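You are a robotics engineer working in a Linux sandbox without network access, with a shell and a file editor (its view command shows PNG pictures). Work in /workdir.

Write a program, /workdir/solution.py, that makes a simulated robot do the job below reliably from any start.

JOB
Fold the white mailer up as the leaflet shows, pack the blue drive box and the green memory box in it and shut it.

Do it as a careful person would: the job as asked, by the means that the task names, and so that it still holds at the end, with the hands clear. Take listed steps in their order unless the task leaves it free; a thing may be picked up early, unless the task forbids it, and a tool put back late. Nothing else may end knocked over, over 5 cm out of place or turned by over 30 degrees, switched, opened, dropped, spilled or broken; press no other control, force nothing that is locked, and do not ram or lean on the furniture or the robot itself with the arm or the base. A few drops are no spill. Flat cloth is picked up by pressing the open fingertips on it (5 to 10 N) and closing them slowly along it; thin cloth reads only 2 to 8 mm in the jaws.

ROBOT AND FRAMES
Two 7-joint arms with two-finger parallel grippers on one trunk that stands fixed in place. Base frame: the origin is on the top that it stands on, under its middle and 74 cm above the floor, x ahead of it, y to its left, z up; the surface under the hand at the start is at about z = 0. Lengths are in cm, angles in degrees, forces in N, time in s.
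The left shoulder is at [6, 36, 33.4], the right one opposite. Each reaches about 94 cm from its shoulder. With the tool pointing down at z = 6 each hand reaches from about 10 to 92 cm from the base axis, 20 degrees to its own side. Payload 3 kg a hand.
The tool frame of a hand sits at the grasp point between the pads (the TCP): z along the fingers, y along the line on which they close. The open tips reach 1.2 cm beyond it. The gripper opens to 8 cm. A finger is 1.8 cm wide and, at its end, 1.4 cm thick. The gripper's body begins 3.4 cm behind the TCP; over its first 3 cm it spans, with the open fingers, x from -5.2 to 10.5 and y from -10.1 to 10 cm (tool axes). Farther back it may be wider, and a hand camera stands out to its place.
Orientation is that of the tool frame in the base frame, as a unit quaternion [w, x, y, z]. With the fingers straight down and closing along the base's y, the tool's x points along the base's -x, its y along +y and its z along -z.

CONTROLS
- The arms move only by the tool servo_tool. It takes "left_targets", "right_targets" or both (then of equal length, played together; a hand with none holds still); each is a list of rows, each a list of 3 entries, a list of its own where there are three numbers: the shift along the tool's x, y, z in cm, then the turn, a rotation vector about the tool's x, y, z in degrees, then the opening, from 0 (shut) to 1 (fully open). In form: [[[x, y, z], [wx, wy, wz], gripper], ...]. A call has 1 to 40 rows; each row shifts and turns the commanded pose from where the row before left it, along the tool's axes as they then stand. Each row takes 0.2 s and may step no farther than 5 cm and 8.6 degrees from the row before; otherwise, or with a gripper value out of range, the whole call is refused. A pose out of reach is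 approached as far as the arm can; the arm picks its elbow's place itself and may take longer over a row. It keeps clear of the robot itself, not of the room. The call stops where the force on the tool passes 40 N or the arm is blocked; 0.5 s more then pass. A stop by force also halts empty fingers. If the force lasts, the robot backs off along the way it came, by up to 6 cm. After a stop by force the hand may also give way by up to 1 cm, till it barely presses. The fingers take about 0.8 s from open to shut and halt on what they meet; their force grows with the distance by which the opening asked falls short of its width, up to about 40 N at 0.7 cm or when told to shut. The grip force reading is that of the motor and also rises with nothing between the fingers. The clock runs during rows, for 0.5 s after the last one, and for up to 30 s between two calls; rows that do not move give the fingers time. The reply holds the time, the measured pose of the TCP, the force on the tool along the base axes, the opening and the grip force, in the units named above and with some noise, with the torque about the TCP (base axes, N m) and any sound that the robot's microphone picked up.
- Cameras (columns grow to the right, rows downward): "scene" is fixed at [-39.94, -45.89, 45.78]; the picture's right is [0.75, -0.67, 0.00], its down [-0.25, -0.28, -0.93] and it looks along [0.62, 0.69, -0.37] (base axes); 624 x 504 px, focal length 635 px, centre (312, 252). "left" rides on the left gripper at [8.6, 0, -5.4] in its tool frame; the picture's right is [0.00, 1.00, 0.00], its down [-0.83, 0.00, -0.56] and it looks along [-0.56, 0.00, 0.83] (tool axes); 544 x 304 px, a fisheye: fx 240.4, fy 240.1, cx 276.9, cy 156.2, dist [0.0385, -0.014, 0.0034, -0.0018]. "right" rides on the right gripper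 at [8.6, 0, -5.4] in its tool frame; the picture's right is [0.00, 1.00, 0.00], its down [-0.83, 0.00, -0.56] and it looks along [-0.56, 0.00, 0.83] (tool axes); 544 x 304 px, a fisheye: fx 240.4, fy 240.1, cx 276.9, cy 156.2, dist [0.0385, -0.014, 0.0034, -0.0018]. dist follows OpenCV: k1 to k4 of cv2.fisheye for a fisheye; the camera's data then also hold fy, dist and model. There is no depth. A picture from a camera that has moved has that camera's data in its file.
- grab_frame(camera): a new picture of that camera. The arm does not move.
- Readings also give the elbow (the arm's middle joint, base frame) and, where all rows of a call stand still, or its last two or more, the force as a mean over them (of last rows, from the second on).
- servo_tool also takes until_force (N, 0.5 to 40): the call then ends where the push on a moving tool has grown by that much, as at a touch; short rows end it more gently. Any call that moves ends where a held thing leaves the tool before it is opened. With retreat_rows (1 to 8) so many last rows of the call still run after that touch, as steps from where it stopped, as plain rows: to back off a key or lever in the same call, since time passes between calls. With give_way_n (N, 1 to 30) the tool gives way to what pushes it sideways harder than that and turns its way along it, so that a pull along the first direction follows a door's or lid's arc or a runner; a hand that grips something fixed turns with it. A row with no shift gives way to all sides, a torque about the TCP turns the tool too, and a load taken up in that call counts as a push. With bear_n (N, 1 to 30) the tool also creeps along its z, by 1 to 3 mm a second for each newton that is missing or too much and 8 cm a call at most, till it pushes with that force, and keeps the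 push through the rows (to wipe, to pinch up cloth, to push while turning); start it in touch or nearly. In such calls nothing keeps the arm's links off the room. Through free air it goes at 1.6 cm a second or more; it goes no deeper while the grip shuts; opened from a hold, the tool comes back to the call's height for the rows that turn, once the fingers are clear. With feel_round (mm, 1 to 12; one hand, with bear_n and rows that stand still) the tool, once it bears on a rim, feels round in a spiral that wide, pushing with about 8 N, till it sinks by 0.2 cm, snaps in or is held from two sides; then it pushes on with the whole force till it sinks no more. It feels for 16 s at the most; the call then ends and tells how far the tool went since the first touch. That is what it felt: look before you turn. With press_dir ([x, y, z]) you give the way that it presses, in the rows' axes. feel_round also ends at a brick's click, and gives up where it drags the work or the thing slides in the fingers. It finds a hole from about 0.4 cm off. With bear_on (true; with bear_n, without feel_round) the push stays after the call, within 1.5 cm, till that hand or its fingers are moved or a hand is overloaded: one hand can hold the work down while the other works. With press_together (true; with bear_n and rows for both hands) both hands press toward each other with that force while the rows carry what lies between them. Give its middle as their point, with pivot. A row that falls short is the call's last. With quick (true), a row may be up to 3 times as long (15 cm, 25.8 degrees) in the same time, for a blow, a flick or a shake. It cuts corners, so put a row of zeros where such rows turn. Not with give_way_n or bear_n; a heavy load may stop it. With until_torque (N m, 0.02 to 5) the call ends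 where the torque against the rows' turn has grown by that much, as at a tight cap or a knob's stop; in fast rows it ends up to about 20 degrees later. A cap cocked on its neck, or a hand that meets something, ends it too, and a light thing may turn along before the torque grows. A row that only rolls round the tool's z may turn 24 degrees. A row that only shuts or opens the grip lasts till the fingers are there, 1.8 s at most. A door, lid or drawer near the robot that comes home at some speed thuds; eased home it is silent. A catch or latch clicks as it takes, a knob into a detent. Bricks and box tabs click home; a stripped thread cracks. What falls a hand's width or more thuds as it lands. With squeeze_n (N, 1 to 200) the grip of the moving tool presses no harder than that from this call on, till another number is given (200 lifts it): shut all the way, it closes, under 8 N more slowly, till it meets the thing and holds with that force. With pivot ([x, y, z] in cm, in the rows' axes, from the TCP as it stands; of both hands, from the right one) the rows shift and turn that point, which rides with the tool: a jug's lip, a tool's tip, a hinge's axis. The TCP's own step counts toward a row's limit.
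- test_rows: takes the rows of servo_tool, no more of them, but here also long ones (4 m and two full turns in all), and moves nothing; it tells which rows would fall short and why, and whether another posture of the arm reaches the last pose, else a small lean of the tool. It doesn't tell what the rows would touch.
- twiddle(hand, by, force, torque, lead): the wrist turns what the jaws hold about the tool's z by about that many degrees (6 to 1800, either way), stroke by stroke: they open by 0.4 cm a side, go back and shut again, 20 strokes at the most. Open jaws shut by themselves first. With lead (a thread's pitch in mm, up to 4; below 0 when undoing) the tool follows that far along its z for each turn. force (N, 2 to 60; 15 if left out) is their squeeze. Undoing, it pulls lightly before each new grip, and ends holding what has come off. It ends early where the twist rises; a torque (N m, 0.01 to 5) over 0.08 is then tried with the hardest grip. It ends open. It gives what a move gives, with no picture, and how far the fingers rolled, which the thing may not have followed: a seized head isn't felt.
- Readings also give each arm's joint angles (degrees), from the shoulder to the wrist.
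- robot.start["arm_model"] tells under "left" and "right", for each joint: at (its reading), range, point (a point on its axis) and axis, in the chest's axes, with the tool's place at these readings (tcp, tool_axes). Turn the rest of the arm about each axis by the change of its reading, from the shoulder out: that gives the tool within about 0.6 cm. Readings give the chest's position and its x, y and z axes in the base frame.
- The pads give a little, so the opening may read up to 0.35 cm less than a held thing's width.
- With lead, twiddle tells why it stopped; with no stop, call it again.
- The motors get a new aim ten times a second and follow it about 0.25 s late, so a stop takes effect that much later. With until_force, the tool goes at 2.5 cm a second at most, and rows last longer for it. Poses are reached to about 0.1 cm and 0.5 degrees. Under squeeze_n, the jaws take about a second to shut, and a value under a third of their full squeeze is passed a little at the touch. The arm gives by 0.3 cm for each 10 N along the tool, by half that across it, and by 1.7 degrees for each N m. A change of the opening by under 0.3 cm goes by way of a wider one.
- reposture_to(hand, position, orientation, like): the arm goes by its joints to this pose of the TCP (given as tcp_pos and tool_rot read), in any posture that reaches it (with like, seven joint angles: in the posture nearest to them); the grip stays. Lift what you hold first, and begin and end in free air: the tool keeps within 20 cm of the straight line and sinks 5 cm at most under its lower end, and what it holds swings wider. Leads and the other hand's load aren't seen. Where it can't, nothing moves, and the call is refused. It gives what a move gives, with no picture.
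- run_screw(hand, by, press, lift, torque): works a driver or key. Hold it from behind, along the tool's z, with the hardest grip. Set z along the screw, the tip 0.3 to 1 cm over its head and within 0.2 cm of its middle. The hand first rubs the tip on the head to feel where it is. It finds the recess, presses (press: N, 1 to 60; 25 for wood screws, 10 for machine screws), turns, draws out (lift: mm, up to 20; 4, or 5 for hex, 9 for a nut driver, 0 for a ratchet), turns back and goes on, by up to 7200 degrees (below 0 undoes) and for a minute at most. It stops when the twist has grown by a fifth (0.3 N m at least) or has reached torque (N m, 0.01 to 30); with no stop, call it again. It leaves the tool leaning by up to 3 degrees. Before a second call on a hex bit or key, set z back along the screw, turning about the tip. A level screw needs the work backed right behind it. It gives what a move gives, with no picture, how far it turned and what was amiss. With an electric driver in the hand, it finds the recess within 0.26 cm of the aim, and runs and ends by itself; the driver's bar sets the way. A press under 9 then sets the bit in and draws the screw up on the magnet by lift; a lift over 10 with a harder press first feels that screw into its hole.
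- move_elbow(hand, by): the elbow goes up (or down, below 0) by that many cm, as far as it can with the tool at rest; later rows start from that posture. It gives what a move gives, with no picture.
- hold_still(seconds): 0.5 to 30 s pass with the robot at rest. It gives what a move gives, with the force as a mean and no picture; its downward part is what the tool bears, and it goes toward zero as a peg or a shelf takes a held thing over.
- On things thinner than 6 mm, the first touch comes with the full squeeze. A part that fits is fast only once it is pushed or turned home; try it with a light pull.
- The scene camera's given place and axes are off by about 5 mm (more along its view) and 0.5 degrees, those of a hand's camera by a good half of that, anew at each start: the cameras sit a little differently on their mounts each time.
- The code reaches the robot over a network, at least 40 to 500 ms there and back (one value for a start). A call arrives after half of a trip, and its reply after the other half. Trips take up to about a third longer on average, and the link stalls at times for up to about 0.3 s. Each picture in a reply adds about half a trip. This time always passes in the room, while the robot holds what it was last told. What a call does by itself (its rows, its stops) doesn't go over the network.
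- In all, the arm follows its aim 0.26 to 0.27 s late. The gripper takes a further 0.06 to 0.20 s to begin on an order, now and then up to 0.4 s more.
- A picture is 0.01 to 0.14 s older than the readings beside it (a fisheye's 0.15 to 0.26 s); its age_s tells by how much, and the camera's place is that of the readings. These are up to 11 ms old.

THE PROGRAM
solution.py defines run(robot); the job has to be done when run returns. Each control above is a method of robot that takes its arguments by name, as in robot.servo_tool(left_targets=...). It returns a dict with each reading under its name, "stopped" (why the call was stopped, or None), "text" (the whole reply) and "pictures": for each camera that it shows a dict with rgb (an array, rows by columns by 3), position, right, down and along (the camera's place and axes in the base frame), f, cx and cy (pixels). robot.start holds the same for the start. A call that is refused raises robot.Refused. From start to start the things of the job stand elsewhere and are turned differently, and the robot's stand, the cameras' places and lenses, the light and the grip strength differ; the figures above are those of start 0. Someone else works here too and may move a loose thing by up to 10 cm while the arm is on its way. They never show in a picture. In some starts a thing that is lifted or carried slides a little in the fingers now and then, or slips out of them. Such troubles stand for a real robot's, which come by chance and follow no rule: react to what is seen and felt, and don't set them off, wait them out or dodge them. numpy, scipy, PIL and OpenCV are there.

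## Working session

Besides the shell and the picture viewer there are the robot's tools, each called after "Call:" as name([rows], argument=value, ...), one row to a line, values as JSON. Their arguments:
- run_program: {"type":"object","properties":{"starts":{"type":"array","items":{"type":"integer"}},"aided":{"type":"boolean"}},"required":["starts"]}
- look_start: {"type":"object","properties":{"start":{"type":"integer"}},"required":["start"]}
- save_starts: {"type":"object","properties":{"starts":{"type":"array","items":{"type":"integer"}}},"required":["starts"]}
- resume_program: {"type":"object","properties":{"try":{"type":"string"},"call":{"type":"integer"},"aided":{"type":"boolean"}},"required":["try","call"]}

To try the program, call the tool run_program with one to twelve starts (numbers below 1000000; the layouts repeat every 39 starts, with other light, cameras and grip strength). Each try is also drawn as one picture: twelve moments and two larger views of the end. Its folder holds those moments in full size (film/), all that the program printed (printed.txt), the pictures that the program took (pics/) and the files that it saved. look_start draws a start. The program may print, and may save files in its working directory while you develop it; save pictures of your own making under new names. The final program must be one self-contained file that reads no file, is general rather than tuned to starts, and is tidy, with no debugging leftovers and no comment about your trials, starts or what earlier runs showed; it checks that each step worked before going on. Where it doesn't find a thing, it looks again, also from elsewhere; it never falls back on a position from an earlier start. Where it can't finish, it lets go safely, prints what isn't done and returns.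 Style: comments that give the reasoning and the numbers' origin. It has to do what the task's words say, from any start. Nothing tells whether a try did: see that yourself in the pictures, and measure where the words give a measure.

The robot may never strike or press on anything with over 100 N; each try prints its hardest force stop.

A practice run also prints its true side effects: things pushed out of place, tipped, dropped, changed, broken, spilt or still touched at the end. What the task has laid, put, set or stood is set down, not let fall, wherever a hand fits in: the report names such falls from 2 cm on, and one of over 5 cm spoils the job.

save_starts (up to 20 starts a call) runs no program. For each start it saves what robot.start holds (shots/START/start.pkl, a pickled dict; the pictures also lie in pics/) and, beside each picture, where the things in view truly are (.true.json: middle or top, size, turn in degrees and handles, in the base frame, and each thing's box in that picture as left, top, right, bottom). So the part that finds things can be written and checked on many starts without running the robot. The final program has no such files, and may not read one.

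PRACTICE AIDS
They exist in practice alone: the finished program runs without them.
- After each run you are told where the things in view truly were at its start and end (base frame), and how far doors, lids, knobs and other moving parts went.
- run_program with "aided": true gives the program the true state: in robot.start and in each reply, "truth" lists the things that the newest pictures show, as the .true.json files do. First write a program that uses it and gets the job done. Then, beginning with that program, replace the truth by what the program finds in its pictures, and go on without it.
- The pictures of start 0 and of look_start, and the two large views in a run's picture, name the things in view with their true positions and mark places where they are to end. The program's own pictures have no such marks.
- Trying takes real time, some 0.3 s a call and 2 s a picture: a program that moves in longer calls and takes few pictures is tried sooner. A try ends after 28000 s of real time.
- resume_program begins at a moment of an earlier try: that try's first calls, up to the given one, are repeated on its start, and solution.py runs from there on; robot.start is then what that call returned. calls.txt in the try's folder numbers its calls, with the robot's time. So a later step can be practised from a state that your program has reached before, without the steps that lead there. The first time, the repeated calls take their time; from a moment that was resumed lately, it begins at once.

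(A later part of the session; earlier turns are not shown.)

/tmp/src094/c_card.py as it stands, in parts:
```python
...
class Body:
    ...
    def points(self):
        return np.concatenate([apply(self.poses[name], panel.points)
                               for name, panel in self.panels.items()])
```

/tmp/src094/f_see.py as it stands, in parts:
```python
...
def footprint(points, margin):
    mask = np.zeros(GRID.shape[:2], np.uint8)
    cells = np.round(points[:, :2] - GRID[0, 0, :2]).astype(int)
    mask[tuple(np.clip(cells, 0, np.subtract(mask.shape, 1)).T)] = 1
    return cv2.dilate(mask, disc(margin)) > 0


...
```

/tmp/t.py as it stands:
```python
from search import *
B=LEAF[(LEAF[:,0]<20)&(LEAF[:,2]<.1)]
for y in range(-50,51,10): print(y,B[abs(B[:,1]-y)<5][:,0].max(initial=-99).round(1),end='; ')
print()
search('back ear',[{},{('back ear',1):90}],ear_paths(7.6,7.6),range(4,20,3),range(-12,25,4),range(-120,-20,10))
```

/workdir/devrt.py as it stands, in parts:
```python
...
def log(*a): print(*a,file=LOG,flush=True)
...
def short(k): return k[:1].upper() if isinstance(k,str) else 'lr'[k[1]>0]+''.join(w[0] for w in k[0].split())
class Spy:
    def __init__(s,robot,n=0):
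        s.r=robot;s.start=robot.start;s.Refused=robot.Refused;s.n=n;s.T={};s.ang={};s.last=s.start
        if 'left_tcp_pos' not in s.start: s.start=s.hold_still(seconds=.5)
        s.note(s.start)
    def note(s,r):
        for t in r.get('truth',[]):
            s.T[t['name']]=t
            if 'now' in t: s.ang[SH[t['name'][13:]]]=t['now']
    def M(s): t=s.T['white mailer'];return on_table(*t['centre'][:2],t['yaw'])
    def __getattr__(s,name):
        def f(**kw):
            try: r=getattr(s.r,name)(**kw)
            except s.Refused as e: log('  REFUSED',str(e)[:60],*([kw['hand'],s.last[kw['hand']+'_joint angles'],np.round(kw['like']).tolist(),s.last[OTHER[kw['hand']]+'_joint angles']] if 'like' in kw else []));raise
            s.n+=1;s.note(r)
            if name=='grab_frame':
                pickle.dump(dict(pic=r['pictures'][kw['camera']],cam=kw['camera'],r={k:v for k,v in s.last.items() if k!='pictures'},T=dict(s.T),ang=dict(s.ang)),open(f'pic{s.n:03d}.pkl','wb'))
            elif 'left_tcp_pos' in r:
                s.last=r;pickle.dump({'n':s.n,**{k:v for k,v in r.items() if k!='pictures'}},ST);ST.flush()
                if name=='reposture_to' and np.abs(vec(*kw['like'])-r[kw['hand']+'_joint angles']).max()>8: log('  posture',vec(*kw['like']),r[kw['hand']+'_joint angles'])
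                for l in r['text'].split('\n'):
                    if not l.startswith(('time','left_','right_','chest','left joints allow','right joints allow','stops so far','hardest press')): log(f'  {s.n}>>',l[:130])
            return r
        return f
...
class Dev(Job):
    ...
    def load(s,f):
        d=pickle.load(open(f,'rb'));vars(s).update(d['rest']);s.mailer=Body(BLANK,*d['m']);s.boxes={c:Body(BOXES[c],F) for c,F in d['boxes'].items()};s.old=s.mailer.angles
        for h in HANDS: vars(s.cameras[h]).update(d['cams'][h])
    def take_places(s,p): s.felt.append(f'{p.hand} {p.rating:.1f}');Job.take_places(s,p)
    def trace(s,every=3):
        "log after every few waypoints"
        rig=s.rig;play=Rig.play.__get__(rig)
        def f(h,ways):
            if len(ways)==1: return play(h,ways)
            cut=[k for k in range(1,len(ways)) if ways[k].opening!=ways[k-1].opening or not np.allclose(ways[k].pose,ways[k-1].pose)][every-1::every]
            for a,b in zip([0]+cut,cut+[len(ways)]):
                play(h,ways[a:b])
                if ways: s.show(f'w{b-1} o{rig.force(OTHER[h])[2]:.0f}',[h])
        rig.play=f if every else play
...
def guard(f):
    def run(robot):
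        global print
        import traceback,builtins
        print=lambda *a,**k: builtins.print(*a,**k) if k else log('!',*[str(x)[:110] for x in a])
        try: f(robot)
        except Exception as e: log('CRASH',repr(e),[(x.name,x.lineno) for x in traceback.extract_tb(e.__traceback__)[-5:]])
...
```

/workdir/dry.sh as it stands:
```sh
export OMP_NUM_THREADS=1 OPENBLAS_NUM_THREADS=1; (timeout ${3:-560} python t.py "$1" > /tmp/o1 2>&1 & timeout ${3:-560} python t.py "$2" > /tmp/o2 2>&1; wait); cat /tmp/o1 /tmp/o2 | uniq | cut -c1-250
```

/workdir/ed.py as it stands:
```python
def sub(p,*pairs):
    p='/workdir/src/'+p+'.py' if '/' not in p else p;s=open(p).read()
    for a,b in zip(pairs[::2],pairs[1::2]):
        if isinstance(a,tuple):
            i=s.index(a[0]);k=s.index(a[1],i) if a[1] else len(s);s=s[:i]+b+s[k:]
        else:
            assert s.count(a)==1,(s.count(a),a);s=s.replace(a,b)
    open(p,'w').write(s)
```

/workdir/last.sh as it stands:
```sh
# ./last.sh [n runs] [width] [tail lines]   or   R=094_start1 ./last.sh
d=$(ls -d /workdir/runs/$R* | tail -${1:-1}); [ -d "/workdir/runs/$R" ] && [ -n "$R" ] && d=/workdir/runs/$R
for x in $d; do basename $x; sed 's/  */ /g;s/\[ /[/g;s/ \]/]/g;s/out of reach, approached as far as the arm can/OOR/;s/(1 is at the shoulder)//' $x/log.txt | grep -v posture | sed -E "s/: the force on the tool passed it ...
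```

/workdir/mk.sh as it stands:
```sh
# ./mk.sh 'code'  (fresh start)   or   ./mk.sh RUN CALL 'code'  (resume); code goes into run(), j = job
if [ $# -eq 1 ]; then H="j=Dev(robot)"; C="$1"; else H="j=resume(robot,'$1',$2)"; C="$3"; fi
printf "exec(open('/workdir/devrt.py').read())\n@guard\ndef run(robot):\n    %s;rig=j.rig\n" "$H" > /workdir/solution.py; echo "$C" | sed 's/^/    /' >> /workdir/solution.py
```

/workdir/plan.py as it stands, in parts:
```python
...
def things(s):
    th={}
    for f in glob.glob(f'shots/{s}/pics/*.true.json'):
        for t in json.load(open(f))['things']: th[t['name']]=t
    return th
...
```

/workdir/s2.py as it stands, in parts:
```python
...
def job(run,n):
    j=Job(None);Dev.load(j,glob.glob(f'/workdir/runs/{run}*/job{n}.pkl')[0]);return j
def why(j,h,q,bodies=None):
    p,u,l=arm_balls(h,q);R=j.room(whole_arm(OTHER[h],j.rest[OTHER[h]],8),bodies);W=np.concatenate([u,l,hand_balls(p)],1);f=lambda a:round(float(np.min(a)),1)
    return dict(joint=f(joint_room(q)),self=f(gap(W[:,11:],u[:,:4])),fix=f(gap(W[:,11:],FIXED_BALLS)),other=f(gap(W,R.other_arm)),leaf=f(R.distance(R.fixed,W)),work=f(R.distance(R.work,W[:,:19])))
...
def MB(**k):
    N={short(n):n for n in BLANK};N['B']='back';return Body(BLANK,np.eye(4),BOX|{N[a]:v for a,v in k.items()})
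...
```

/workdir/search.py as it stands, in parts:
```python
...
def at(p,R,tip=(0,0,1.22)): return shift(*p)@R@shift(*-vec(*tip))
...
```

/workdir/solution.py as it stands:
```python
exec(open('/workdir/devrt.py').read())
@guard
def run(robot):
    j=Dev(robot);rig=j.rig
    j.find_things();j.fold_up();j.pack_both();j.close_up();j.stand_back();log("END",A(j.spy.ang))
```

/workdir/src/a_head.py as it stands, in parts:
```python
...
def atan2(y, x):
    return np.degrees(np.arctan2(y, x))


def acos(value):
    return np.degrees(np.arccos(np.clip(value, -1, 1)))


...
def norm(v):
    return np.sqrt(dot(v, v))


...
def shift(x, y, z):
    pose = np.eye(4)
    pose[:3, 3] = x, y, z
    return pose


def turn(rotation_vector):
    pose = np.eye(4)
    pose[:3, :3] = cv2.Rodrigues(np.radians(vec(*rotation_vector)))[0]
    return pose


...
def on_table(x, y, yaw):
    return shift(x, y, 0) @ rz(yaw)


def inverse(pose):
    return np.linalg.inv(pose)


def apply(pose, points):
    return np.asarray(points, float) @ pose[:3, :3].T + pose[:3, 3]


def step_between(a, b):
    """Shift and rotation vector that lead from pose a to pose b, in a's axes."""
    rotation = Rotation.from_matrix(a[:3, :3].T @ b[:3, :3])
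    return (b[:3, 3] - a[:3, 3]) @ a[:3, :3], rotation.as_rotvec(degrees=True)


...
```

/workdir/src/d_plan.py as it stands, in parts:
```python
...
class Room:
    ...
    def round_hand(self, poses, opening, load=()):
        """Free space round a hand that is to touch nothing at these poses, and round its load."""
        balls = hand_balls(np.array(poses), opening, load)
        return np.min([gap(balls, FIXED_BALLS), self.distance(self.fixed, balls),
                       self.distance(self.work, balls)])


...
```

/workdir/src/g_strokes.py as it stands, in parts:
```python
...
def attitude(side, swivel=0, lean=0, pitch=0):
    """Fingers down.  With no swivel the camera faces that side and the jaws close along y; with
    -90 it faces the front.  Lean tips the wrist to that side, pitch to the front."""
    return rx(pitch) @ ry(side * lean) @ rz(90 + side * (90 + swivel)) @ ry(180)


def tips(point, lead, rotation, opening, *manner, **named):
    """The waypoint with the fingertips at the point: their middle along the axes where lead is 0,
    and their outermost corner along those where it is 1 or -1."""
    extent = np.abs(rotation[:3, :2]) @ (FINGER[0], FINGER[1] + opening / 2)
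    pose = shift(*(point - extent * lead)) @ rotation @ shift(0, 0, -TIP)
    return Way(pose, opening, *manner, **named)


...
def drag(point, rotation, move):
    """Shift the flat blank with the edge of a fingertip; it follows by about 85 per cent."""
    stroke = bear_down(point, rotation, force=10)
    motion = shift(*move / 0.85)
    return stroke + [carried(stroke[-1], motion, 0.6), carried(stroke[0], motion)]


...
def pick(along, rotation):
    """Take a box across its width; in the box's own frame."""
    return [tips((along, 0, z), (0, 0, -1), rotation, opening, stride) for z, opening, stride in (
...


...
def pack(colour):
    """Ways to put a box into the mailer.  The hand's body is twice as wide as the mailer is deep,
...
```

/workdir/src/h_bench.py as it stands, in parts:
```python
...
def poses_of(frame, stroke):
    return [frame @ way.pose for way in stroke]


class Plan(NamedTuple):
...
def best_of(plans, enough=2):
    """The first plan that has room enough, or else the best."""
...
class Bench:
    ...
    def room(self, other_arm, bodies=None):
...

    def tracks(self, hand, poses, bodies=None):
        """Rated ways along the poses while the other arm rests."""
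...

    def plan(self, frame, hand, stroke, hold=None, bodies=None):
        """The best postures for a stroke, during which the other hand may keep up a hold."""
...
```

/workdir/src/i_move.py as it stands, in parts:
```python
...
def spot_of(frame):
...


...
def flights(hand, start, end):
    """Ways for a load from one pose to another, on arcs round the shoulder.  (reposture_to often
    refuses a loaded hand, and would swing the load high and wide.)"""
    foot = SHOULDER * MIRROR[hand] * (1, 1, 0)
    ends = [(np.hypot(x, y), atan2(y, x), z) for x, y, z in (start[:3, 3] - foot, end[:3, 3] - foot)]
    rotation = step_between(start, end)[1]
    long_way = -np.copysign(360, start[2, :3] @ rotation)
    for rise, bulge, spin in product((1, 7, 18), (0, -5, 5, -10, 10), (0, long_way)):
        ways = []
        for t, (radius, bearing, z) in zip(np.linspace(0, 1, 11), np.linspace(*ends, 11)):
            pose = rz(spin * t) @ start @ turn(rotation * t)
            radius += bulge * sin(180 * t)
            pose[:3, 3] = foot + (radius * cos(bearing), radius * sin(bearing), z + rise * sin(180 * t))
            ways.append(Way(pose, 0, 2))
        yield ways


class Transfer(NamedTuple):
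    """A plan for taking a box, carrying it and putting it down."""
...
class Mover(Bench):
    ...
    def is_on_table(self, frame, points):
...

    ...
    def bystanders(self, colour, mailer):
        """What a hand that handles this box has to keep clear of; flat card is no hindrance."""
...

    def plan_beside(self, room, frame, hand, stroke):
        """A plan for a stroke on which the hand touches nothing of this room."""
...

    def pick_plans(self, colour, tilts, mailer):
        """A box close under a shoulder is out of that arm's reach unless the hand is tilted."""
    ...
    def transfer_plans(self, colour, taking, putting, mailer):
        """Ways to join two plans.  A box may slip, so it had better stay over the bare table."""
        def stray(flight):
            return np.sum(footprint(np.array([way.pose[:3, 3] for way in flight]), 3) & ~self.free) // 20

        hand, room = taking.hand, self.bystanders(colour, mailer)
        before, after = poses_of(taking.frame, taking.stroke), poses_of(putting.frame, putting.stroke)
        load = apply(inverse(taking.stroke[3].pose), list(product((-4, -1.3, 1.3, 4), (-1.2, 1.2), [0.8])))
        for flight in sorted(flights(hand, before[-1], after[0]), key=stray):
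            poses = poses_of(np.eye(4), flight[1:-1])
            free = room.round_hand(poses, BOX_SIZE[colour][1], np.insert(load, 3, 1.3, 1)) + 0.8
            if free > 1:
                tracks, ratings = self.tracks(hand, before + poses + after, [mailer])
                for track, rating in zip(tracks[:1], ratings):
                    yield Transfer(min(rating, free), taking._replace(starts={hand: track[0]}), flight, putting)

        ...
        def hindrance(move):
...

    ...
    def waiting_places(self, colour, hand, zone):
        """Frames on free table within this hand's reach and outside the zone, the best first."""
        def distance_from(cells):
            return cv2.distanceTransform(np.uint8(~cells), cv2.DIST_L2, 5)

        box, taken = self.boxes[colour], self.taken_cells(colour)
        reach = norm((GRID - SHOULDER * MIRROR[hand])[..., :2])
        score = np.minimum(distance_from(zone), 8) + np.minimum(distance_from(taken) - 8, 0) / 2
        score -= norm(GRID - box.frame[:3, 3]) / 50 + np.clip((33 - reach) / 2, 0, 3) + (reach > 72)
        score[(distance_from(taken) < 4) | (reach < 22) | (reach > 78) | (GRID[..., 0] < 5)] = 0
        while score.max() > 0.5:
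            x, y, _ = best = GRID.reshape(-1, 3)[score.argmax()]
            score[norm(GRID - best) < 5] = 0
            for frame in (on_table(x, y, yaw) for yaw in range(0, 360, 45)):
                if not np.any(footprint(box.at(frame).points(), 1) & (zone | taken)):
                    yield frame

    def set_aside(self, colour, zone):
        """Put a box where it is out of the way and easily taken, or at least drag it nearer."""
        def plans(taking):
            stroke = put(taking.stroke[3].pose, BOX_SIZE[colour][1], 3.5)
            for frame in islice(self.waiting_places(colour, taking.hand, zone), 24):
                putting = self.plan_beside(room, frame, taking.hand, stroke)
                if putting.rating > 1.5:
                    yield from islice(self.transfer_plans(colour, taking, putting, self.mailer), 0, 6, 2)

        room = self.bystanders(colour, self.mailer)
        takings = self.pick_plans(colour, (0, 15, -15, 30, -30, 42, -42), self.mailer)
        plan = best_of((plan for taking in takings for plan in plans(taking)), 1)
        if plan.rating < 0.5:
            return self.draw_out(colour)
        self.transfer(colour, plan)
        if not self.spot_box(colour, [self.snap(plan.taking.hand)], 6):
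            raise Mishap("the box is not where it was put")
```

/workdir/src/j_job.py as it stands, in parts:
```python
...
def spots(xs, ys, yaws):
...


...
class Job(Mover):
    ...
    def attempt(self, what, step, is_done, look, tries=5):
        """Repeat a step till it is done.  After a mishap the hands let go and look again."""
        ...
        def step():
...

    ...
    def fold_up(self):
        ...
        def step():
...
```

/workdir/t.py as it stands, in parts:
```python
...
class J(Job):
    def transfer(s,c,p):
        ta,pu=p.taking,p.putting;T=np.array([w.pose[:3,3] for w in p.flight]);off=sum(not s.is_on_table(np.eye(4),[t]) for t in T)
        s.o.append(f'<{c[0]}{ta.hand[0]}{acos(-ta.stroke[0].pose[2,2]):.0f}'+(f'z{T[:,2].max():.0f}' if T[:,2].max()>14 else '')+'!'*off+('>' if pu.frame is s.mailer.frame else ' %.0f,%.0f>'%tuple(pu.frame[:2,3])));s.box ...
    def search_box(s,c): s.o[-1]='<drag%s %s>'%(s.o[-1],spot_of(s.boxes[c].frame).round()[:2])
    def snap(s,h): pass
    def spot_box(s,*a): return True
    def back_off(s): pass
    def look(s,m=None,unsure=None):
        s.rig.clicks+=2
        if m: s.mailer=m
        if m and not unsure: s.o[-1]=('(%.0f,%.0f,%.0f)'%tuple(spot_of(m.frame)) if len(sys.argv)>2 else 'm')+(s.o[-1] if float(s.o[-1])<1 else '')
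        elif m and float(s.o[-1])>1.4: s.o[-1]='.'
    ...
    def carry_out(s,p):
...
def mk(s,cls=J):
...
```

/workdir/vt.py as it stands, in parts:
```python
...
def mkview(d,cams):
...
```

```bash
cd /workdir && cat >> s2.py <<'E'
def mapim(j,extra=()):
    im=np.full(GRID.shape,40,np.uint8);im[j.table]=(60,60,160);im[j.free]=(200,200,200);im[j.zone]=im[j.zone]*(1,.8,.6)
    for c,b_ in j.boxes.items(): im[footprint(b_.points(),0)]=(255,0,0) if c=='blue' else (0,160,0)
    im[footprint(j.mailer.points(),0)]=255;im=cv2.resize(im,None,fx=4,fy=4,interpolation=0);P=lambda x,y:(int((y+75.5)*4),int((x+30.5)*4))
    for y in(36,-36):
        for r in(10,24,30): cv2.circle(im,P(6,y),r*4,(0,0,0))
    cv2.circle(im,P(0,0),20,(0,0,0))
    for x,y,c in extra: cv2.circle(im,P(x,y),2,c,-1)
    return im[::-1,::-1]
E
cat > t2.py <<'E'
from s2 import *
ims=[]
for run,n in(('094_start10',33),('094_start1/',33),('094_start3',26),('094_start0',36)):
    j=job(run.rstrip('/')+('' ),n) if run[-1]!='/' else Job(None)
    if run[-1]=='/': Dev.load(j,f'runs/{run}job{n}.pkl')
    ex=[]
    if n==33:
      for x,y in product(range(8,44,2),range(-60,0,2)):
        if np.hypot(x-6,y+36)<17 or np.hypot(x-6,y+36)>36: continue
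        r=max(j.plan(on_table(x,y,a),'right',pick(0,ry(180))).rating for a in(0,90,180,270))
        ex.append((x,y,(0,0,255) if r<1 else (0,200,255) if r<2.3 else (0,160,0)))
    ims.append(mapim(j,ex))
cv2.imwrite('/tmp/a.png',np.vstack([np.hstack(ims[:2]),np.hstack(ims[2:])]))
E
python t2.py
```

```text
(no output)
```

View /tmp/a.png

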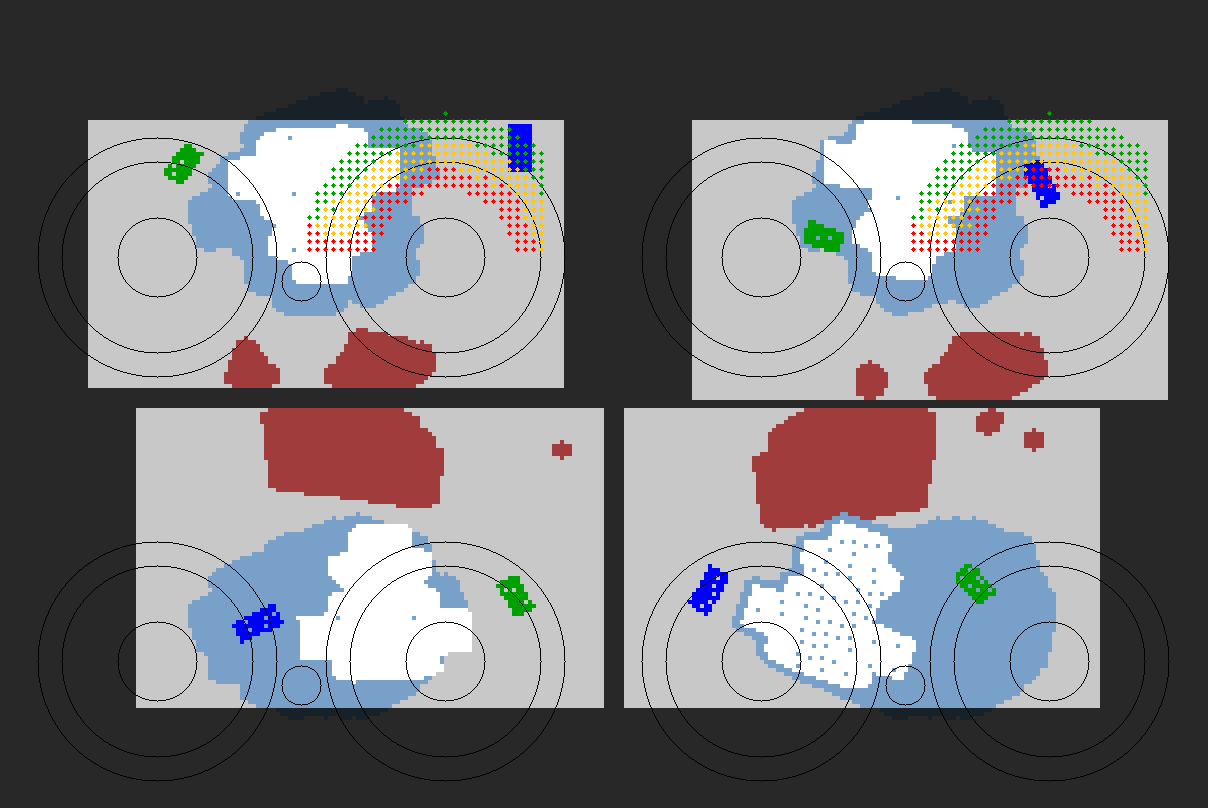

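```bash
cd /workdir && python - <<'E'
from ed import sub
sub('i_move',
('        score = np.minimum(distance_from(zone)','        while score.max'),'''        # A plain posture reaches no nearer than 30 cm, and the way to the mailer should be short.
        score = np.minimum(distance_from(zone), 6) + np.minimum(distance_from(taken), 7) / 3
        score -= norm(GRID - (33, 20 * SIDE[hand], 0)) / 20 + np.clip((31.5 - reach) / 1.5, 0, 3)
        score[(distance_from(taken) < 4) | (reach < 22) | (reach > 75) | (GRID[..., 0] < 5)] = 0
''',
'(0, -5, 5, -10, 10)','(0, -3, 3, -7, 8)',
('        def stray(','        hand, room = taking'),'''        def strays(flight):
            return sum(not self.is_on_table(way.pose, [(0, 0, 0)]) for way in flight)

''',
'key=stray)','key=strays)',
'''                    yield Transfer(min(rating, free), taking''','''                    rating = min(rating, free, 0.8 + 2 / (1 + strays(flight)))
                    yield Transfer(rating, taking''',
'for plan in plans(taking)), 1)','for plan in plans(taking)), 1.3)')
sub('/workdir/t.py','max(35,','max(38,')
E
sh dry.sh "range(0,39,2)" "range(1,39,2)"
```

```text
0 <bl30 37,45><gr15 45,-26>1.2m.m.m...<gr0 48,-19>m.m.m..<gl0><br42z24!!!! 38,-18><br0>m.m.m..  30s
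packing the blue box: no room
2 <drag2.7 [31. 60.]><gr15 45,-26>m..m.m...<gr0 48,-19>m.m.m..<gl0><drag2.1 [43. 67.]><drag2.5 [57. 67.]>m.m.m..  35s
4 <bl15 36,21><gr42 38,-38>m..m.m...m..m..<gr0 33,-19><gl0><bl0z17>m.m.m..  38s
6 <br30 34,-47><gl30 32,54>m.m.m.m.m..m.m.m..<gl0!!!!!!! 28,-20><gl0><br0>m.m...  69s
8 <bl0 35,23>mm0.71.21.0m.m..m.m.m.m..<gr0 33,-19><gl0><bl0z27>mm0.7m.m0.4m.m..  22s
10 <br0 31,-40><gl0 31,40>m..m.m.m..m.m.m..<gl42 28,-20><gl0><br0>m.m...  40s
12 <br30 31,-56><gl42 34,25>m..m.m.m..m.m.m..m<gr0><br0>m.m...  14s
14 <br30 37,-42><gl15 37,22>.m.m..m..<gl0 37,27>m.m..m.<gl0><br0>m.m...  17s
16 <bl15z23!!!! 32,61><gl15 20,65>m..m.m...m.m..m.<gl0!!!><bl0>m.m...  17s
18 <bl0 36,21>mm..m.m...m..m..<gr15 36,-46><gr0 33,-19><gl0><bl0>m.m.m..  34s
20 <drag2.5 [18. 16.]><bl30 36,21><gr30 44,-35>m1.3.m.m...m.m.m..m<gr0><bl0>m.m.m..  26s
22 <bl30 37,42><gr30 45,-26>.m.m.m...<gr0 48,-19>m.m.m..<gl0><bl0z27>m.m.m..  12s
24 <br30 31,28><gl30 32,53>m..m.m.m..m.m.m..<gl30!!!!!! 28,-20><gl0><br0>m.m...  53s
setting the green box aside: no room
26 <drag<drag<drag<drag<drag<drag<drag<drag<br15 37,-45> [ 22. -36.]> [ 22. -36.]> [ 22. -36.]> [ 22. -36.]> [ 22. -36.]> [ 22. -36.]> [ 22. -36.]> [ 22. -36.]> setting the green box aside 4s
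28 <drag2.9 [ 37. -29.]><br0 36,-46><gl15 35,49>.m.m.m.m..m.m..m.<gl0><br0>m.m...  5s
30 m..m.m.m..m.m..m.<gl0z15><bl0>m.m...  6s
32 <drag2.6 [ 29. -24.]><br0 31,-40><drag1.5 [ 6. 20.]><gl42 31,56>m..m.m.m..m.m.m..<gl30!!!!!! 28,-20><gl0><br0>m.m...  58s
34 <br30 41,-36>m..m....m.<br0 41,-38>m..m.<gl15 37,25><gl0><br0>m.m...  21s
36 <br30 31,-56><gl42 34,25>m..m.m.m..m.m.m..m<gr0><br0>m.m...  15s
38 <drag2.9 [ 26. -18.]><gr15 45,-26>m.1.1m.m...<gr0 48,-19>m.m.m..<gl0><bl0>m.mm.m..  21s
1 <br30 36,-46><gr15 33,28>..m..m..m.m..m.m<gr0><br0>m.m...  14s
3 <bl15 36,21>1.11.4m.m...m.m.m..<gr15 33,-19><gl0><bl0>m.m...  44s
5 mm..m.m.m..m..m..<gr15 32,-18><gl0><bl0!!!!>m.m.m..  23s
7 <br0 30,-46><gl30 33,53>mm..m.m...m.m..m.<gl0z15><br0>m.m...  12s
9 <br30 33,-53><gl15 31,28>.m.m.m.m..m.m..m.m<gr0><br0>m.m...  26s
11 <br30 32,-53><gl42 35,27>.m.m.m...m.m..m.m<gr0><br0>m.m...  16s
13 <br42 32,33><gl15 31,56>m..m.m.m..m.m.m..<gl30!!!!!! 28,-20><gl0><br0>m.m...  68s
15 <br15 31,-56><gl30 34,25>m..m.m.m..m.m.m..m<gr0><br0>m.m...  19s
17 <gl42 34,25>m.<gl15 34,27>m.m.m.m..m.m.m..m<gr0><br15 33,-20><br0>m.m...  46s
19 <gr0 45,-26>1.4.m.m...<gr0 48,-19>m.m.m..<gl0><bl0>m.m.m..  14s
21 <br15 31,-40><gl42 33,53>m..m.m.m..m.m..m.<gl0z15><br0>m.m...  16s
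23 <bl30 36,46><gr30 45,-26>m1.2.m.m...<gr0 47,-21>m.m.m..<gl0><bl0>m.m.m..  10s
25 <br42 31,28>m..m.m.m..m.m.m..<gl15!!!!!!! 10,-14><gl0z26><br0>m.m...  65s
27 <br30 39,-41>m.1.1m.m...m.m.m..<gr15 33,-19><gl0><br0>m.m.m..  22s
29 <bl42 36,21><gr15 43,-33>mm..m.m...<gr0 40,-37>m.m.m..m<gr0><bl0>m.m...  23s
31 <br30 34,-51><gl30 36,27>..m.m.m..m.m..m.<gl0><br0>m.m...  7s
33 <bl15!!! 21,65><gl15 31,55>m..m.m.m..m.m.m..<gl30!!!!!! 28,-20><gl0><bl0z27>m.m...  131s
```

```bash
cd /workdir && python - <<'E'
from ed import sub
sub('i_move',
('def flights','class Transfer'),'''def flights(hand, start, end):
    """Ways for a load from one pose to another, on arcs round the shoulder.  (reposture_to often
    refuses a loaded hand, and would swing the load high and wide.)"""
    def polar(pose, point=(0, 0, 0)):
        x, y, z = apply(pose, point) - foot
        return np.hypot(x, y), atan2(y, x), z

    foot, wrist = SHOULDER * MIRROR[hand] * (1, 1, 0), (0, 0, -HAND_LENGTH)
    rotation = step_between(start, end)[1]
    long_way = -np.copysign(360, start[2, :3] @ rotation)
    for rise, bulge, spin in product((2, 8, 18), (0, -5, 5, -10), (0, long_way)):
        ways = []
        for t, (radius, bearing, z) in zip(np.linspace(0, 1, 11), np.linspace(polar(start), polar(end), 11)):
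            pose = rz(spin * t) @ start @ turn(rotation * t)
            radius += bulge * sin(180 * t)
            pose[:3, 3] = foot + (radius * cos(bearing), radius * sin(bearing), z + rise * sin(180 * t))
            # Close to the shoulder the hand leans, so that its wrist stays 31 cm out.
            lean = np.clip(3 * (31 - polar(pose, wrist)[0]), 0, 45 * abs(sin(180 * t)))
            pose[:3, :3] = (rz(bearing) @ ry(lean) @ rz(-bearing) @ pose)[:3, :3]
            ways.append(Way(pose, 0, 2))
        yield ways


''',
'''            taken |= footprint(box.points(), 3) & (name != colour)''','''            taken |= footprint(box.points(), 5) & (name != colour)''',
'self.mailer), 0, 6, 2)','self.mailer), 6)',
'1.5, 0, 3)','2, 0, 3)')
sub('j_job','''        for colour in self.boxes:
            self.attempt("setting''','''        for colour in sorted(self.boxes, key=lambda colour: self.boxes[colour].frame[0, 3]):
            self.attempt("setting''')
E
sh dry.sh "range(0,39,2)" "range(1,39,2)" | sed 's/[m.]\{4,\}/~/g'
```

```text
0 <bl30 37,45><gr15 45,-26>1.2~<gr0 48,-19>~<gl0><br42z24!!!!! 38,-18><br0>~  30s
packing the blue box: no room
2 <gr15 45,-26><drag2.7 [31. 60.]>~<gr0 48,-19>~<gl0><drag2.1 [43. 67.]><drag2.5 [57. 67.]>~  34s
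4 <bl15 41,22><gr42 38,-38>~<gr0 33,-19><gl0><bl0>~  40s
6 <gl30 32,54><br30 32,34>~<gl30!!!!! 28,-20><gl0><bl30 31,-16><br0>~  102s
8 <bl0 35,23>mm0.71.21.0~<gr0 33,-19><gl0><bl0z18>mm0.7m.m0.4~  21s
10 <gl15 34,25><br30 32,-54>~<gl0><br0>~  41s
12 <gl42 34,25><br30 31,-55>~<gl0><br0>~  6s
14 <gl15 37,22><br30 37,-42>~<gl0 37,27>~<gl0><br0>~  24s
16 <bl15z23!!!! 32,64><gl15 17,66>~<gl0><bl0>~  16s
18 <bl0 36,21>~<gr30 33,-19><gl0><bl0>~  41s
20 <drag2.5 [18. 16.]><bl30 36,21><gr30 44,-35>m1.3~<gr0><bl0>~  25s
22 <gr30 45,-26><bl30 37,42>~<gr0 48,-19>~<gl0><bl0z27>~  10s
24 <br30 31,28><gl30 32,53>~<gl30!!!!! 28,-20><gl0><br0>~  51s
setting the green box aside: no room
26 <drag<drag<drag<drag<drag<drag<drag<drag<br15 37,-45> [ 22. -36.]> [ 22. -36.]> [ 22. -36.]> [ 22. -36.]> [ 22. -36.]> [ 22. -36.]> [ 22. -36.]> [ 22. -36.]> setting the green box aside 3s
28 <drag2.9 [ 37. -29.]><br0 36,-46><gl15 35,49>~<gl0z16><br0>~  6s
30 ~<gl0><bl0>~  6s
32 <drag1.5 [ 6. 20.]><gl42 31,55><drag2.6 [ 29. -24.]><br15 31,28>~<gl30!!!!! 28,-20><gl0><br0>~  60s
34 <br30 41,-36>~<br0 41,-38>~<gl15 37,25><gl0><br0>~  20s
36 <gl42 34,25><br30 31,-55>~<gl0><br0>~  7s
1 <gr15 36,-46><br30 33,28>~<gr0 33,-19><gl0z16><br0>~  12s
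3 <bl15 38,16>1.11.4~<gr30 33,-19><gl0>m<bl0>~  66s
5 ~<gr30 32,-18><gl0><bl0!!!>~  31s
7 <gl30 33,53><br15 32,29>~<gl0><br0>~  21s
9 <br30 33,-53><gl30 35,25>~<gl0 36,27>~<gl0><br0>~  25s
11 <gl42 35,27><br30 32,-53>~<gl0><br0>~  7s
13 <br42 32,33><gl15 31,55>~<gl0!!!!!! 31,-16><gl0><br0z18>~  71s
15 <gl30 34,25><br15 31,-55>~<gl0><br0>~  13s
17 <gl42 34,25>m.<gl15 34,27>~<gr0><br15 33,-20><br0>~  46s
19 <gr0 45,-26>1.4~<gr0 48,-19>~<gl0><bl0>~  14s
21 <gl42 33,53><br42 36,-46>~<gl0><br0>~  18s
23 <gr30 45,-26><bl30 36,46>m1.2~<gr0 47,-21>~<gl0><bl0>~  10s
25 <br42 34,-48>~<gl15!!!!!!! 28,-20><gl0><br0>~  61s
27 <br30 39,-41>m.1.1~<gr15 33,-19><gl0><br0>~  26s
29 <bl42 36,21><gr15 43,-33>~<gr0 40,-37>~<gr0><bl0>~  21s
31 <gl30 36,27><br30 34,-51>~<gl0><br0>~  6s
33 <bl15!! 21,67><gl15 32,54>~<gl30!!!!! 28,-20><gl0><bl0>~  81s
35 <bl0 36,21><gr15 37,-42>mm1.4~<gr0 33,-18><gl0><bl0>~  11s
```

```bash
cd /workdir && cat > t2.py <<'E'
from t import *
def dbg(j,c,ta,pu,n=8):
    h=ta.hand;room=j.bystanders(c,j.mailer);be,af=poses_of(ta.frame,ta.stroke),poses_of(pu.frame,pu.stroke)
    load=np.insert(apply(inverse(ta.stroke[3].pose), list(product((-4, -1.3, 1.3, 4), (-1.2, 1.2), [0.8]))),3,1.3,1)
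    print(' take',h,'%.1f put %.1f'%(ta.rating,pu.rating))
    for f in list(flights(h,be[-1],af[0]))[8:8+n]:
        P=[w.pose for w in f[1:-1]];t,r=j.tracks(h,be+P+af,[j.mailer]);q=t[0]
        print('  free %.1f'%room.round_hand(P,4.5,load),'r %.1f'%r[0],*([why(j,h,q,[j.mailer]),q.min(0).round()[[3,5,6]],q.max(0).round()[[3,5,6]]] if r[0]<1 else []))
for s,xy,sp in((4,(38,-38,0),(24,5,108)),(6,(32,54,0),(27,5,108))):
  j=mk(s);j.mailer=MB().at(on_table(*sp));j.boxes={'green':j.boxes['green'].at(on_table(*xy))}
  for ta in list(j.pick_plans('green',(0,),j.mailer))[:2]:
    dbg(j,'green',ta,j.plan(j.mailer.frame,ta.hand,pack('green')[0]),2)
E
python t2.py
```

```text
 take right 2.7 put -0.5
  free 1.9 r -2.5 {'joint': -2.0, 'self': 19.0, 'fix': 10.6, 'other': 14.5, 'leaf': 2.2, 'work': 5.6} [ 109.  -41. -155.] [140. -17.  51.]
  free 1.6 r -1.3 {'joint': 2.2, 'self': 4.6, 'fix': 7.1, 'other': 16.9, 'leaf': 1.6, 'work': -1.1} [ 141.    5. -107.] [170.  33.  49.]
 take right 2.0 put -0.5
  free -0.6 r -1.5 {'joint': 2.0, 'self': 10.0, 'fix': 9.4, 'other': 16.9, 'leaf': -0.6, 'work': -1.4} [ 143.   -3. -185.] [ 170.   31. -101.]
  free 0.4 r -10.2 {'joint': -9.8, 'self': 3.7, 'fix': -1.6, 'other': 8.5, 'leaf': 0.4, 'work': -2.5} [ 138.    6. -162.] [168.  67. 178.]
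 take left 2.7 put 2.7
  free 4.7 r -0.0 {'joint': 1.6, 'self': 10.3, 'fix': 9.4, 'other': 26.9, 'leaf': 7.1, 'work': 0.1} [ 156.   -4. -108.] [171.  31. -33.]
  free 4.7 r -1.6 {'joint': -1.1, 'self': 17.3, 'fix': 10.9, 'other': 24.0, 'leaf': 7.1, 'work': 3.3} [ 126.  -37. -179.] [142. -17.  86.]
 take left 2.6 put 2.7
  free 4.7 r -1.6 {'joint': -1.1, 'self': 17.7, 'fix': 14.0, 'other': 28.2, 'leaf': 7.1, 'work': 5.5} [126. -37. -63.] [139. -16.  57.]
  free 4.7 r 1.3
```

```bash
cd /workdir && python - <<'E'
from ed import sub
sub('g_strokes','grips = [tips((0, 0.35, 1.7), (0, 0, 0), attitude(1, -90), 0)]','''grips = [tips((0, 0.3, z), (0, 0, 0), attitude(1, -90, 0, pitch), 0)
                 for pitch, z in ((8, 1.95), (16, 2.3))]''')
sub('j_job','AHEAD = spots((21, 24, 27), (0,), (90,))','AHEAD = spots((21, 26), (0,), (65, 90, 115))','putting, mailer), 8)','putting, mailer), 14)')
E
sh dry.sh "(0,2,4,6,24,32,26)" "(3,13,17,25,33,5)" | sed 's/[m.]\{4,\}/~/g'
```

```text
0 <bl30 37,45><gr15 45,-26>1.2~<gr0 48,-19>~<gr0><br42z24!!!!! 38,-18><br0>~  30s
packing the blue box: no room
2 <gr15 45,-26><drag2.7 [31. 60.]>~<gr0 48,-19>~<gr0><drag2.1 [43. 67.]><drag2.5 [57. 67.]>~  37s
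4 <bl15 41,22><gr42 38,-38>~<gr0z16><bl0>~  53s
6 <gl30 32,54><br30 32,34>~<gl0><bl30 31,-16><br0>~  72s
24 <br30 31,28><gl30 32,53>~<gl0z26><br0>~  14s
32 <drag1.5 [ 6. 20.]><gl42 31,55><drag2.6 [ 29. -24.]><br15 31,28>~<gl0z26><br0>~  22s
setting the green box aside: no room
26 <drag<drag<drag<drag<drag<drag<drag<drag<br15 37,-45> [ 22. -36.]> [ 22. -36.]> [ 22. -36.]> [ 22. -36.]> [ 22. -36.]> [ 22. -36.]> [ 22. -36.]> [ 22. -36.]> setting the green box aside 3s
3 <bl15 38,16>1.11.4~<gr30 33,-19><gr0>m<bl0>~  80s
13 <br42 32,33><gl15 31,55>~<gl0z26><br0z27>~  19s
17 <gl42 34,25>m.<gl15 34,27>~<gr0><br0z27!!!!>~  18s
25 <br42 34,-48>~<gl0!><br0>~  10s
33 <bl15!! 21,67><gl15 32,54>~<gl0><bl0>~  40s
5 ~<gr30 32,-18><gl0><bl0!!!>~  51s
```

```bash
cd /workdir && python - <<'E'
s=open('t2.py').read();i=s.index('for s,xy')
open('t3.py','w').write(s[:i].replace('[8:8+n]','[n]').replace('n=8','n=slice(8,10)'))
E
cat > t2.py <<'E'
from t3 import *
ims=[]
for s in(0,2,26,3):
  j=mk(s);j.clear_zone=lambda z:1/0
  try: j.fold_up()
  except ZeroDivisionError: pass
  ims.append(mapim(j))
cv2.imwrite('/tmp/a.png',np.vstack([np.hstack(ims[:2]),np.hstack(ims[2:])]))
for s,c,xy,sp,sl in((0,'blue',(37,45,0),(21,0,90),slice(8,24,2)),):
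  j=mk(s);j.mailer=MB().at(on_table(*sp));j.boxes={c:j.boxes[c].at(on_table(*xy))}
  for ta in list(j.pick_plans(c,(0,),j.mailer))[:1]:
    dbg(j,c,ta,best_of(j.plan(j.mailer.frame,ta.hand,p) for p in pack(c)),sl)
E
python t2.py
```

```text
 take left 2.2 put 2.8
  free -0.1 r 0.2 {'joint': 2.2, 'self': 10.0, 'fix': 8.2, 'other': 17.3, 'leaf': 0.4, 'work': 4.9} [146.  -0. -90.] [170.  49. -11.]
  free 1.6 r 2.1
  free -2.7 r -2.8 {'joint': 2.2, 'self': 10.0, 'fix': 8.2, 'other': 17.6, 'leaf': -2.7, 'work': 4.8} [144.  -0. -88.] [170.  51. -11.]
  free 2.4 r 1.3
  free 1.6 r 2.1
  free 2.3 r 2.0
  free 0.0 r 0.3 {'joint': 2.2, 'self': 10.5, 'fix': 8.2, 'other': 19.9, 'leaf': 0.4, 'work': 4.7} [140.  -3. -77.] [170.  66. -10.]
  free 3.5 r 1.1
```

View /tmp/a.png

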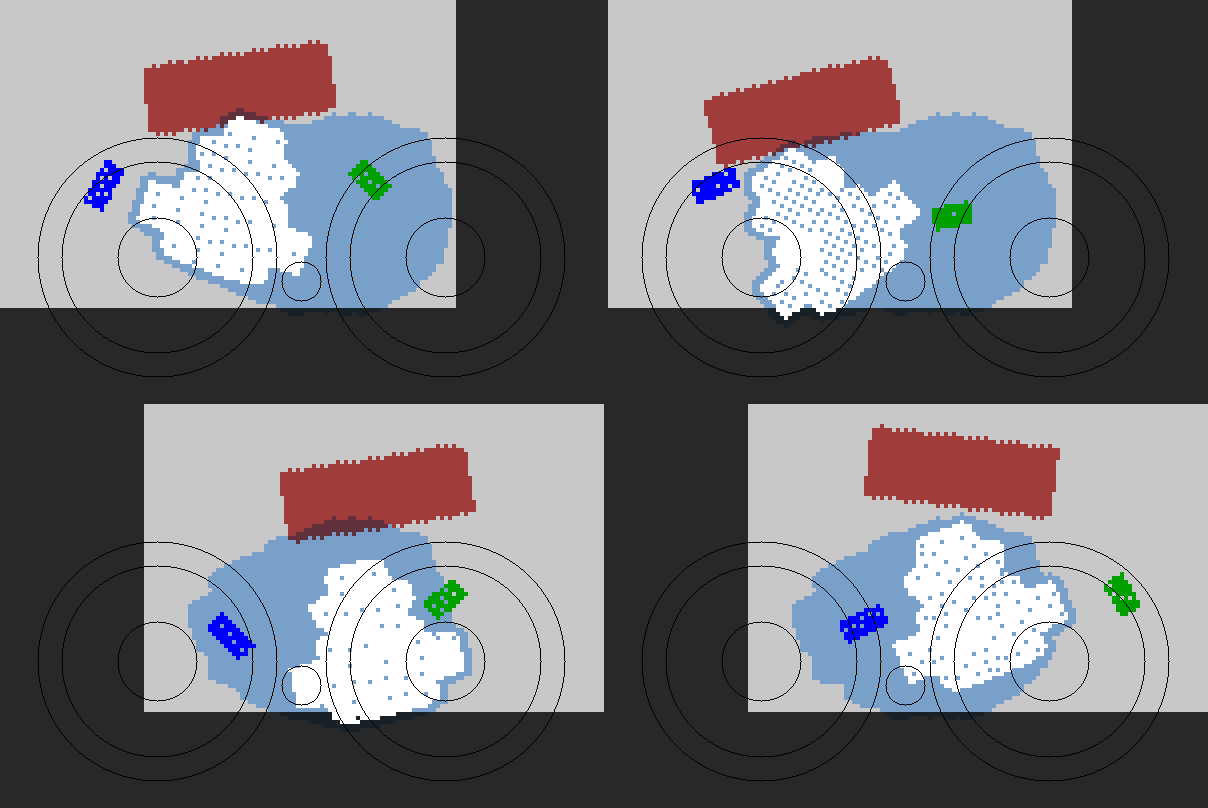

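```bash
cd /workdir && python - <<'E'
from ed import sub
sub('i_move',
('        def hindrance(move)','        self.boxes[colour] = box.at(shift(*move)'),'''        def hindrance(move):
            """It should end 32 cm from the shoulders, and a hand's breadth from other things."""
            swept = np.concatenate([box.points() + move * t for t in (0.4, 0.7, 1)])
            reach = min(norm((top + move - SHOULDER * MIRROR[hand])[:2]) for hand in HANDS)
            return (np.sum(taken & footprint(swept, 0)) + max(32 - reach, 0) + norm(move) / 10
                    + max(13 - self.fixed.query(top + move)[0], 0))

        def plan_drag(move):
            strokes = (drag(top, rz(yaw) @ attitude(1, 0, lean, 4), move)
                       for lean in (30, -30, 48, -48, 12) for yaw in range(0, 360, 30))
            plan = best_of(self.plan_beside(room, np.eye(4), hand, stroke)
                           for stroke in strokes for hand in HANDS)
            return plan.rating, plan, move

        room = self.bystanders(colour, self.mailer)
        moves = [length * vec(cos(a), sin(a), 0) for length in (6, 10, 14) for a in range(-105, 106, 15)]
        _, plan, move = best_of(map(plan_drag, sorted(moves, key=hindrance)[:12]), 1)[:3]
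        self.carry_out(plan or Plan(-np.inf))
''',
'''                if putting.rating > 1.5:
''','''                if putting.rating > 1.5 and any(self.pick_plans(frame, room, (0,), 2)):
''',
'self.pick_plans(colour, (0, 15, -15, 30, -30, 42, -42), self.mailer)','self.pick_plans(self.boxes[colour].frame, room, (0, 15, -15, 30, -30, 42, -42))',
'def pick_plans(self, colour, tilts, mailer):','def pick_plans(self, frame, room, tilts, least=1):',
'        frame, room = self.boxes[colour].frame, self.bystanders(colour, mailer)\n','',
'''            if plan.rating > 1:
                yield plan''','''            if plan.rating > least:
                yield plan''')
sub('j_job','self.pick_plans(colour, (0,), mailer)','self.pick_plans(self.boxes[colour].frame, self.bystanders(colour, mailer), (0,))')
E
sh dry.sh "(0,2,26,22,23)" "(3,6,37,38,20,28)" | sed 's/[m.]\{4,\}/~/g'
```

```text
0 <bl30 37,45><gr15 45,-26>1.2~<gr0 48,-19>~<gr0><bl0z18>~  27s
2 <gr15 45,-26><drag2.7 [28. 61.]>~<gr0 48,-19>~<gr0><bl0z27!!>~  25s
26 <br15 37,-45><drag1.7 [ 30. -31.]><gl0 36,21>mm.1.3~<gl0><br0>~  14s
22 <gr30 45,-26><bl30 37,42>~<gr0 48,-19>~<gr0><bl0z18!>~  11s
23 <gr30 45,-26><bl30 36,46>m1.2~<gr0 47,-21>~<gr0><bl0>~  10s
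3 <bl15 38,16>1.11.4~<gr30 33,-19><gr0>m<bl0>~  87s
6 <gl30 32,54><br30 34,-47>~<gl0><br0>~  12s
37 <br30 34,-43><gl15 31,55>~<gl0z26><br0>~  20s
38 <drag2.9 [ 25. -11.]><gr0 45,-26>m.1.1~<gr0 48,-19>~<gr0><bl0>~  8s
20 <drag2.1 [17. 12.]><bl15 36,21><gr30 44,-35>m1.3~<gr0><bl0z18>~  18s
28 <drag2.9 [ 37. -29.]><br0 36,-46><gl15 35,49>~<gl0><br0>~  5s
```

```bash
cd /workdir && python - <<'E'
from ed import sub
sub('/workdir/devrt.py','    def trace(s','''    def transfer(s,c,p):
        log(s.spy.n,'<transfer',c,p.taking.hand,f'{p.rating:.1f} tilt{acos(-p.taking.stroke[0].pose[2,2]):.0f}',spot_of(p.taking.frame).round(),spot_of(p.putting.frame).round());Job.transfer(s,c,p)
    def draw_out(s,c): log(s.spy.n,'<drag',c,spot_of(s.boxes[c].frame).round());Job.draw_out(s,c)
    def attempt(s,what,step,*a,**k):
        n=[0]
        def st():
            n[0]+=1
            if n[0]>1 and what[:4] not in('movi','pack','sett'): log('! again',s.spy.n,what)
            step()
        Job.attempt(s,what,st,*a,**k)
    def trace(s''',"log('!',*[str","log('!',Spy.N,*[str",'s.n+=1;s.note(r)','s.n+=1;Spy.N=s.n;s.note(r)','class Spy:\n','class Spy:\n    N=0\n')
E
cat > brief.sh <<'E'
./last.sh ${1:-4} ${2:-110} | grep -E '^[0-9]+_start|^!|stopped|REFUSED|CRASH|END|OOR|thud' | sed 's/; the commanded.*//;s/stopped in row [0-9]* //;s/ hand//' | uniq
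E
chmod +x brief.sh; ./mk.sh 'j.find_things();j.fold_up();j.pack_both();j.close_up();j.stand_back();log("END",A(j.spy.ang))'
```

```text
(no output)
```

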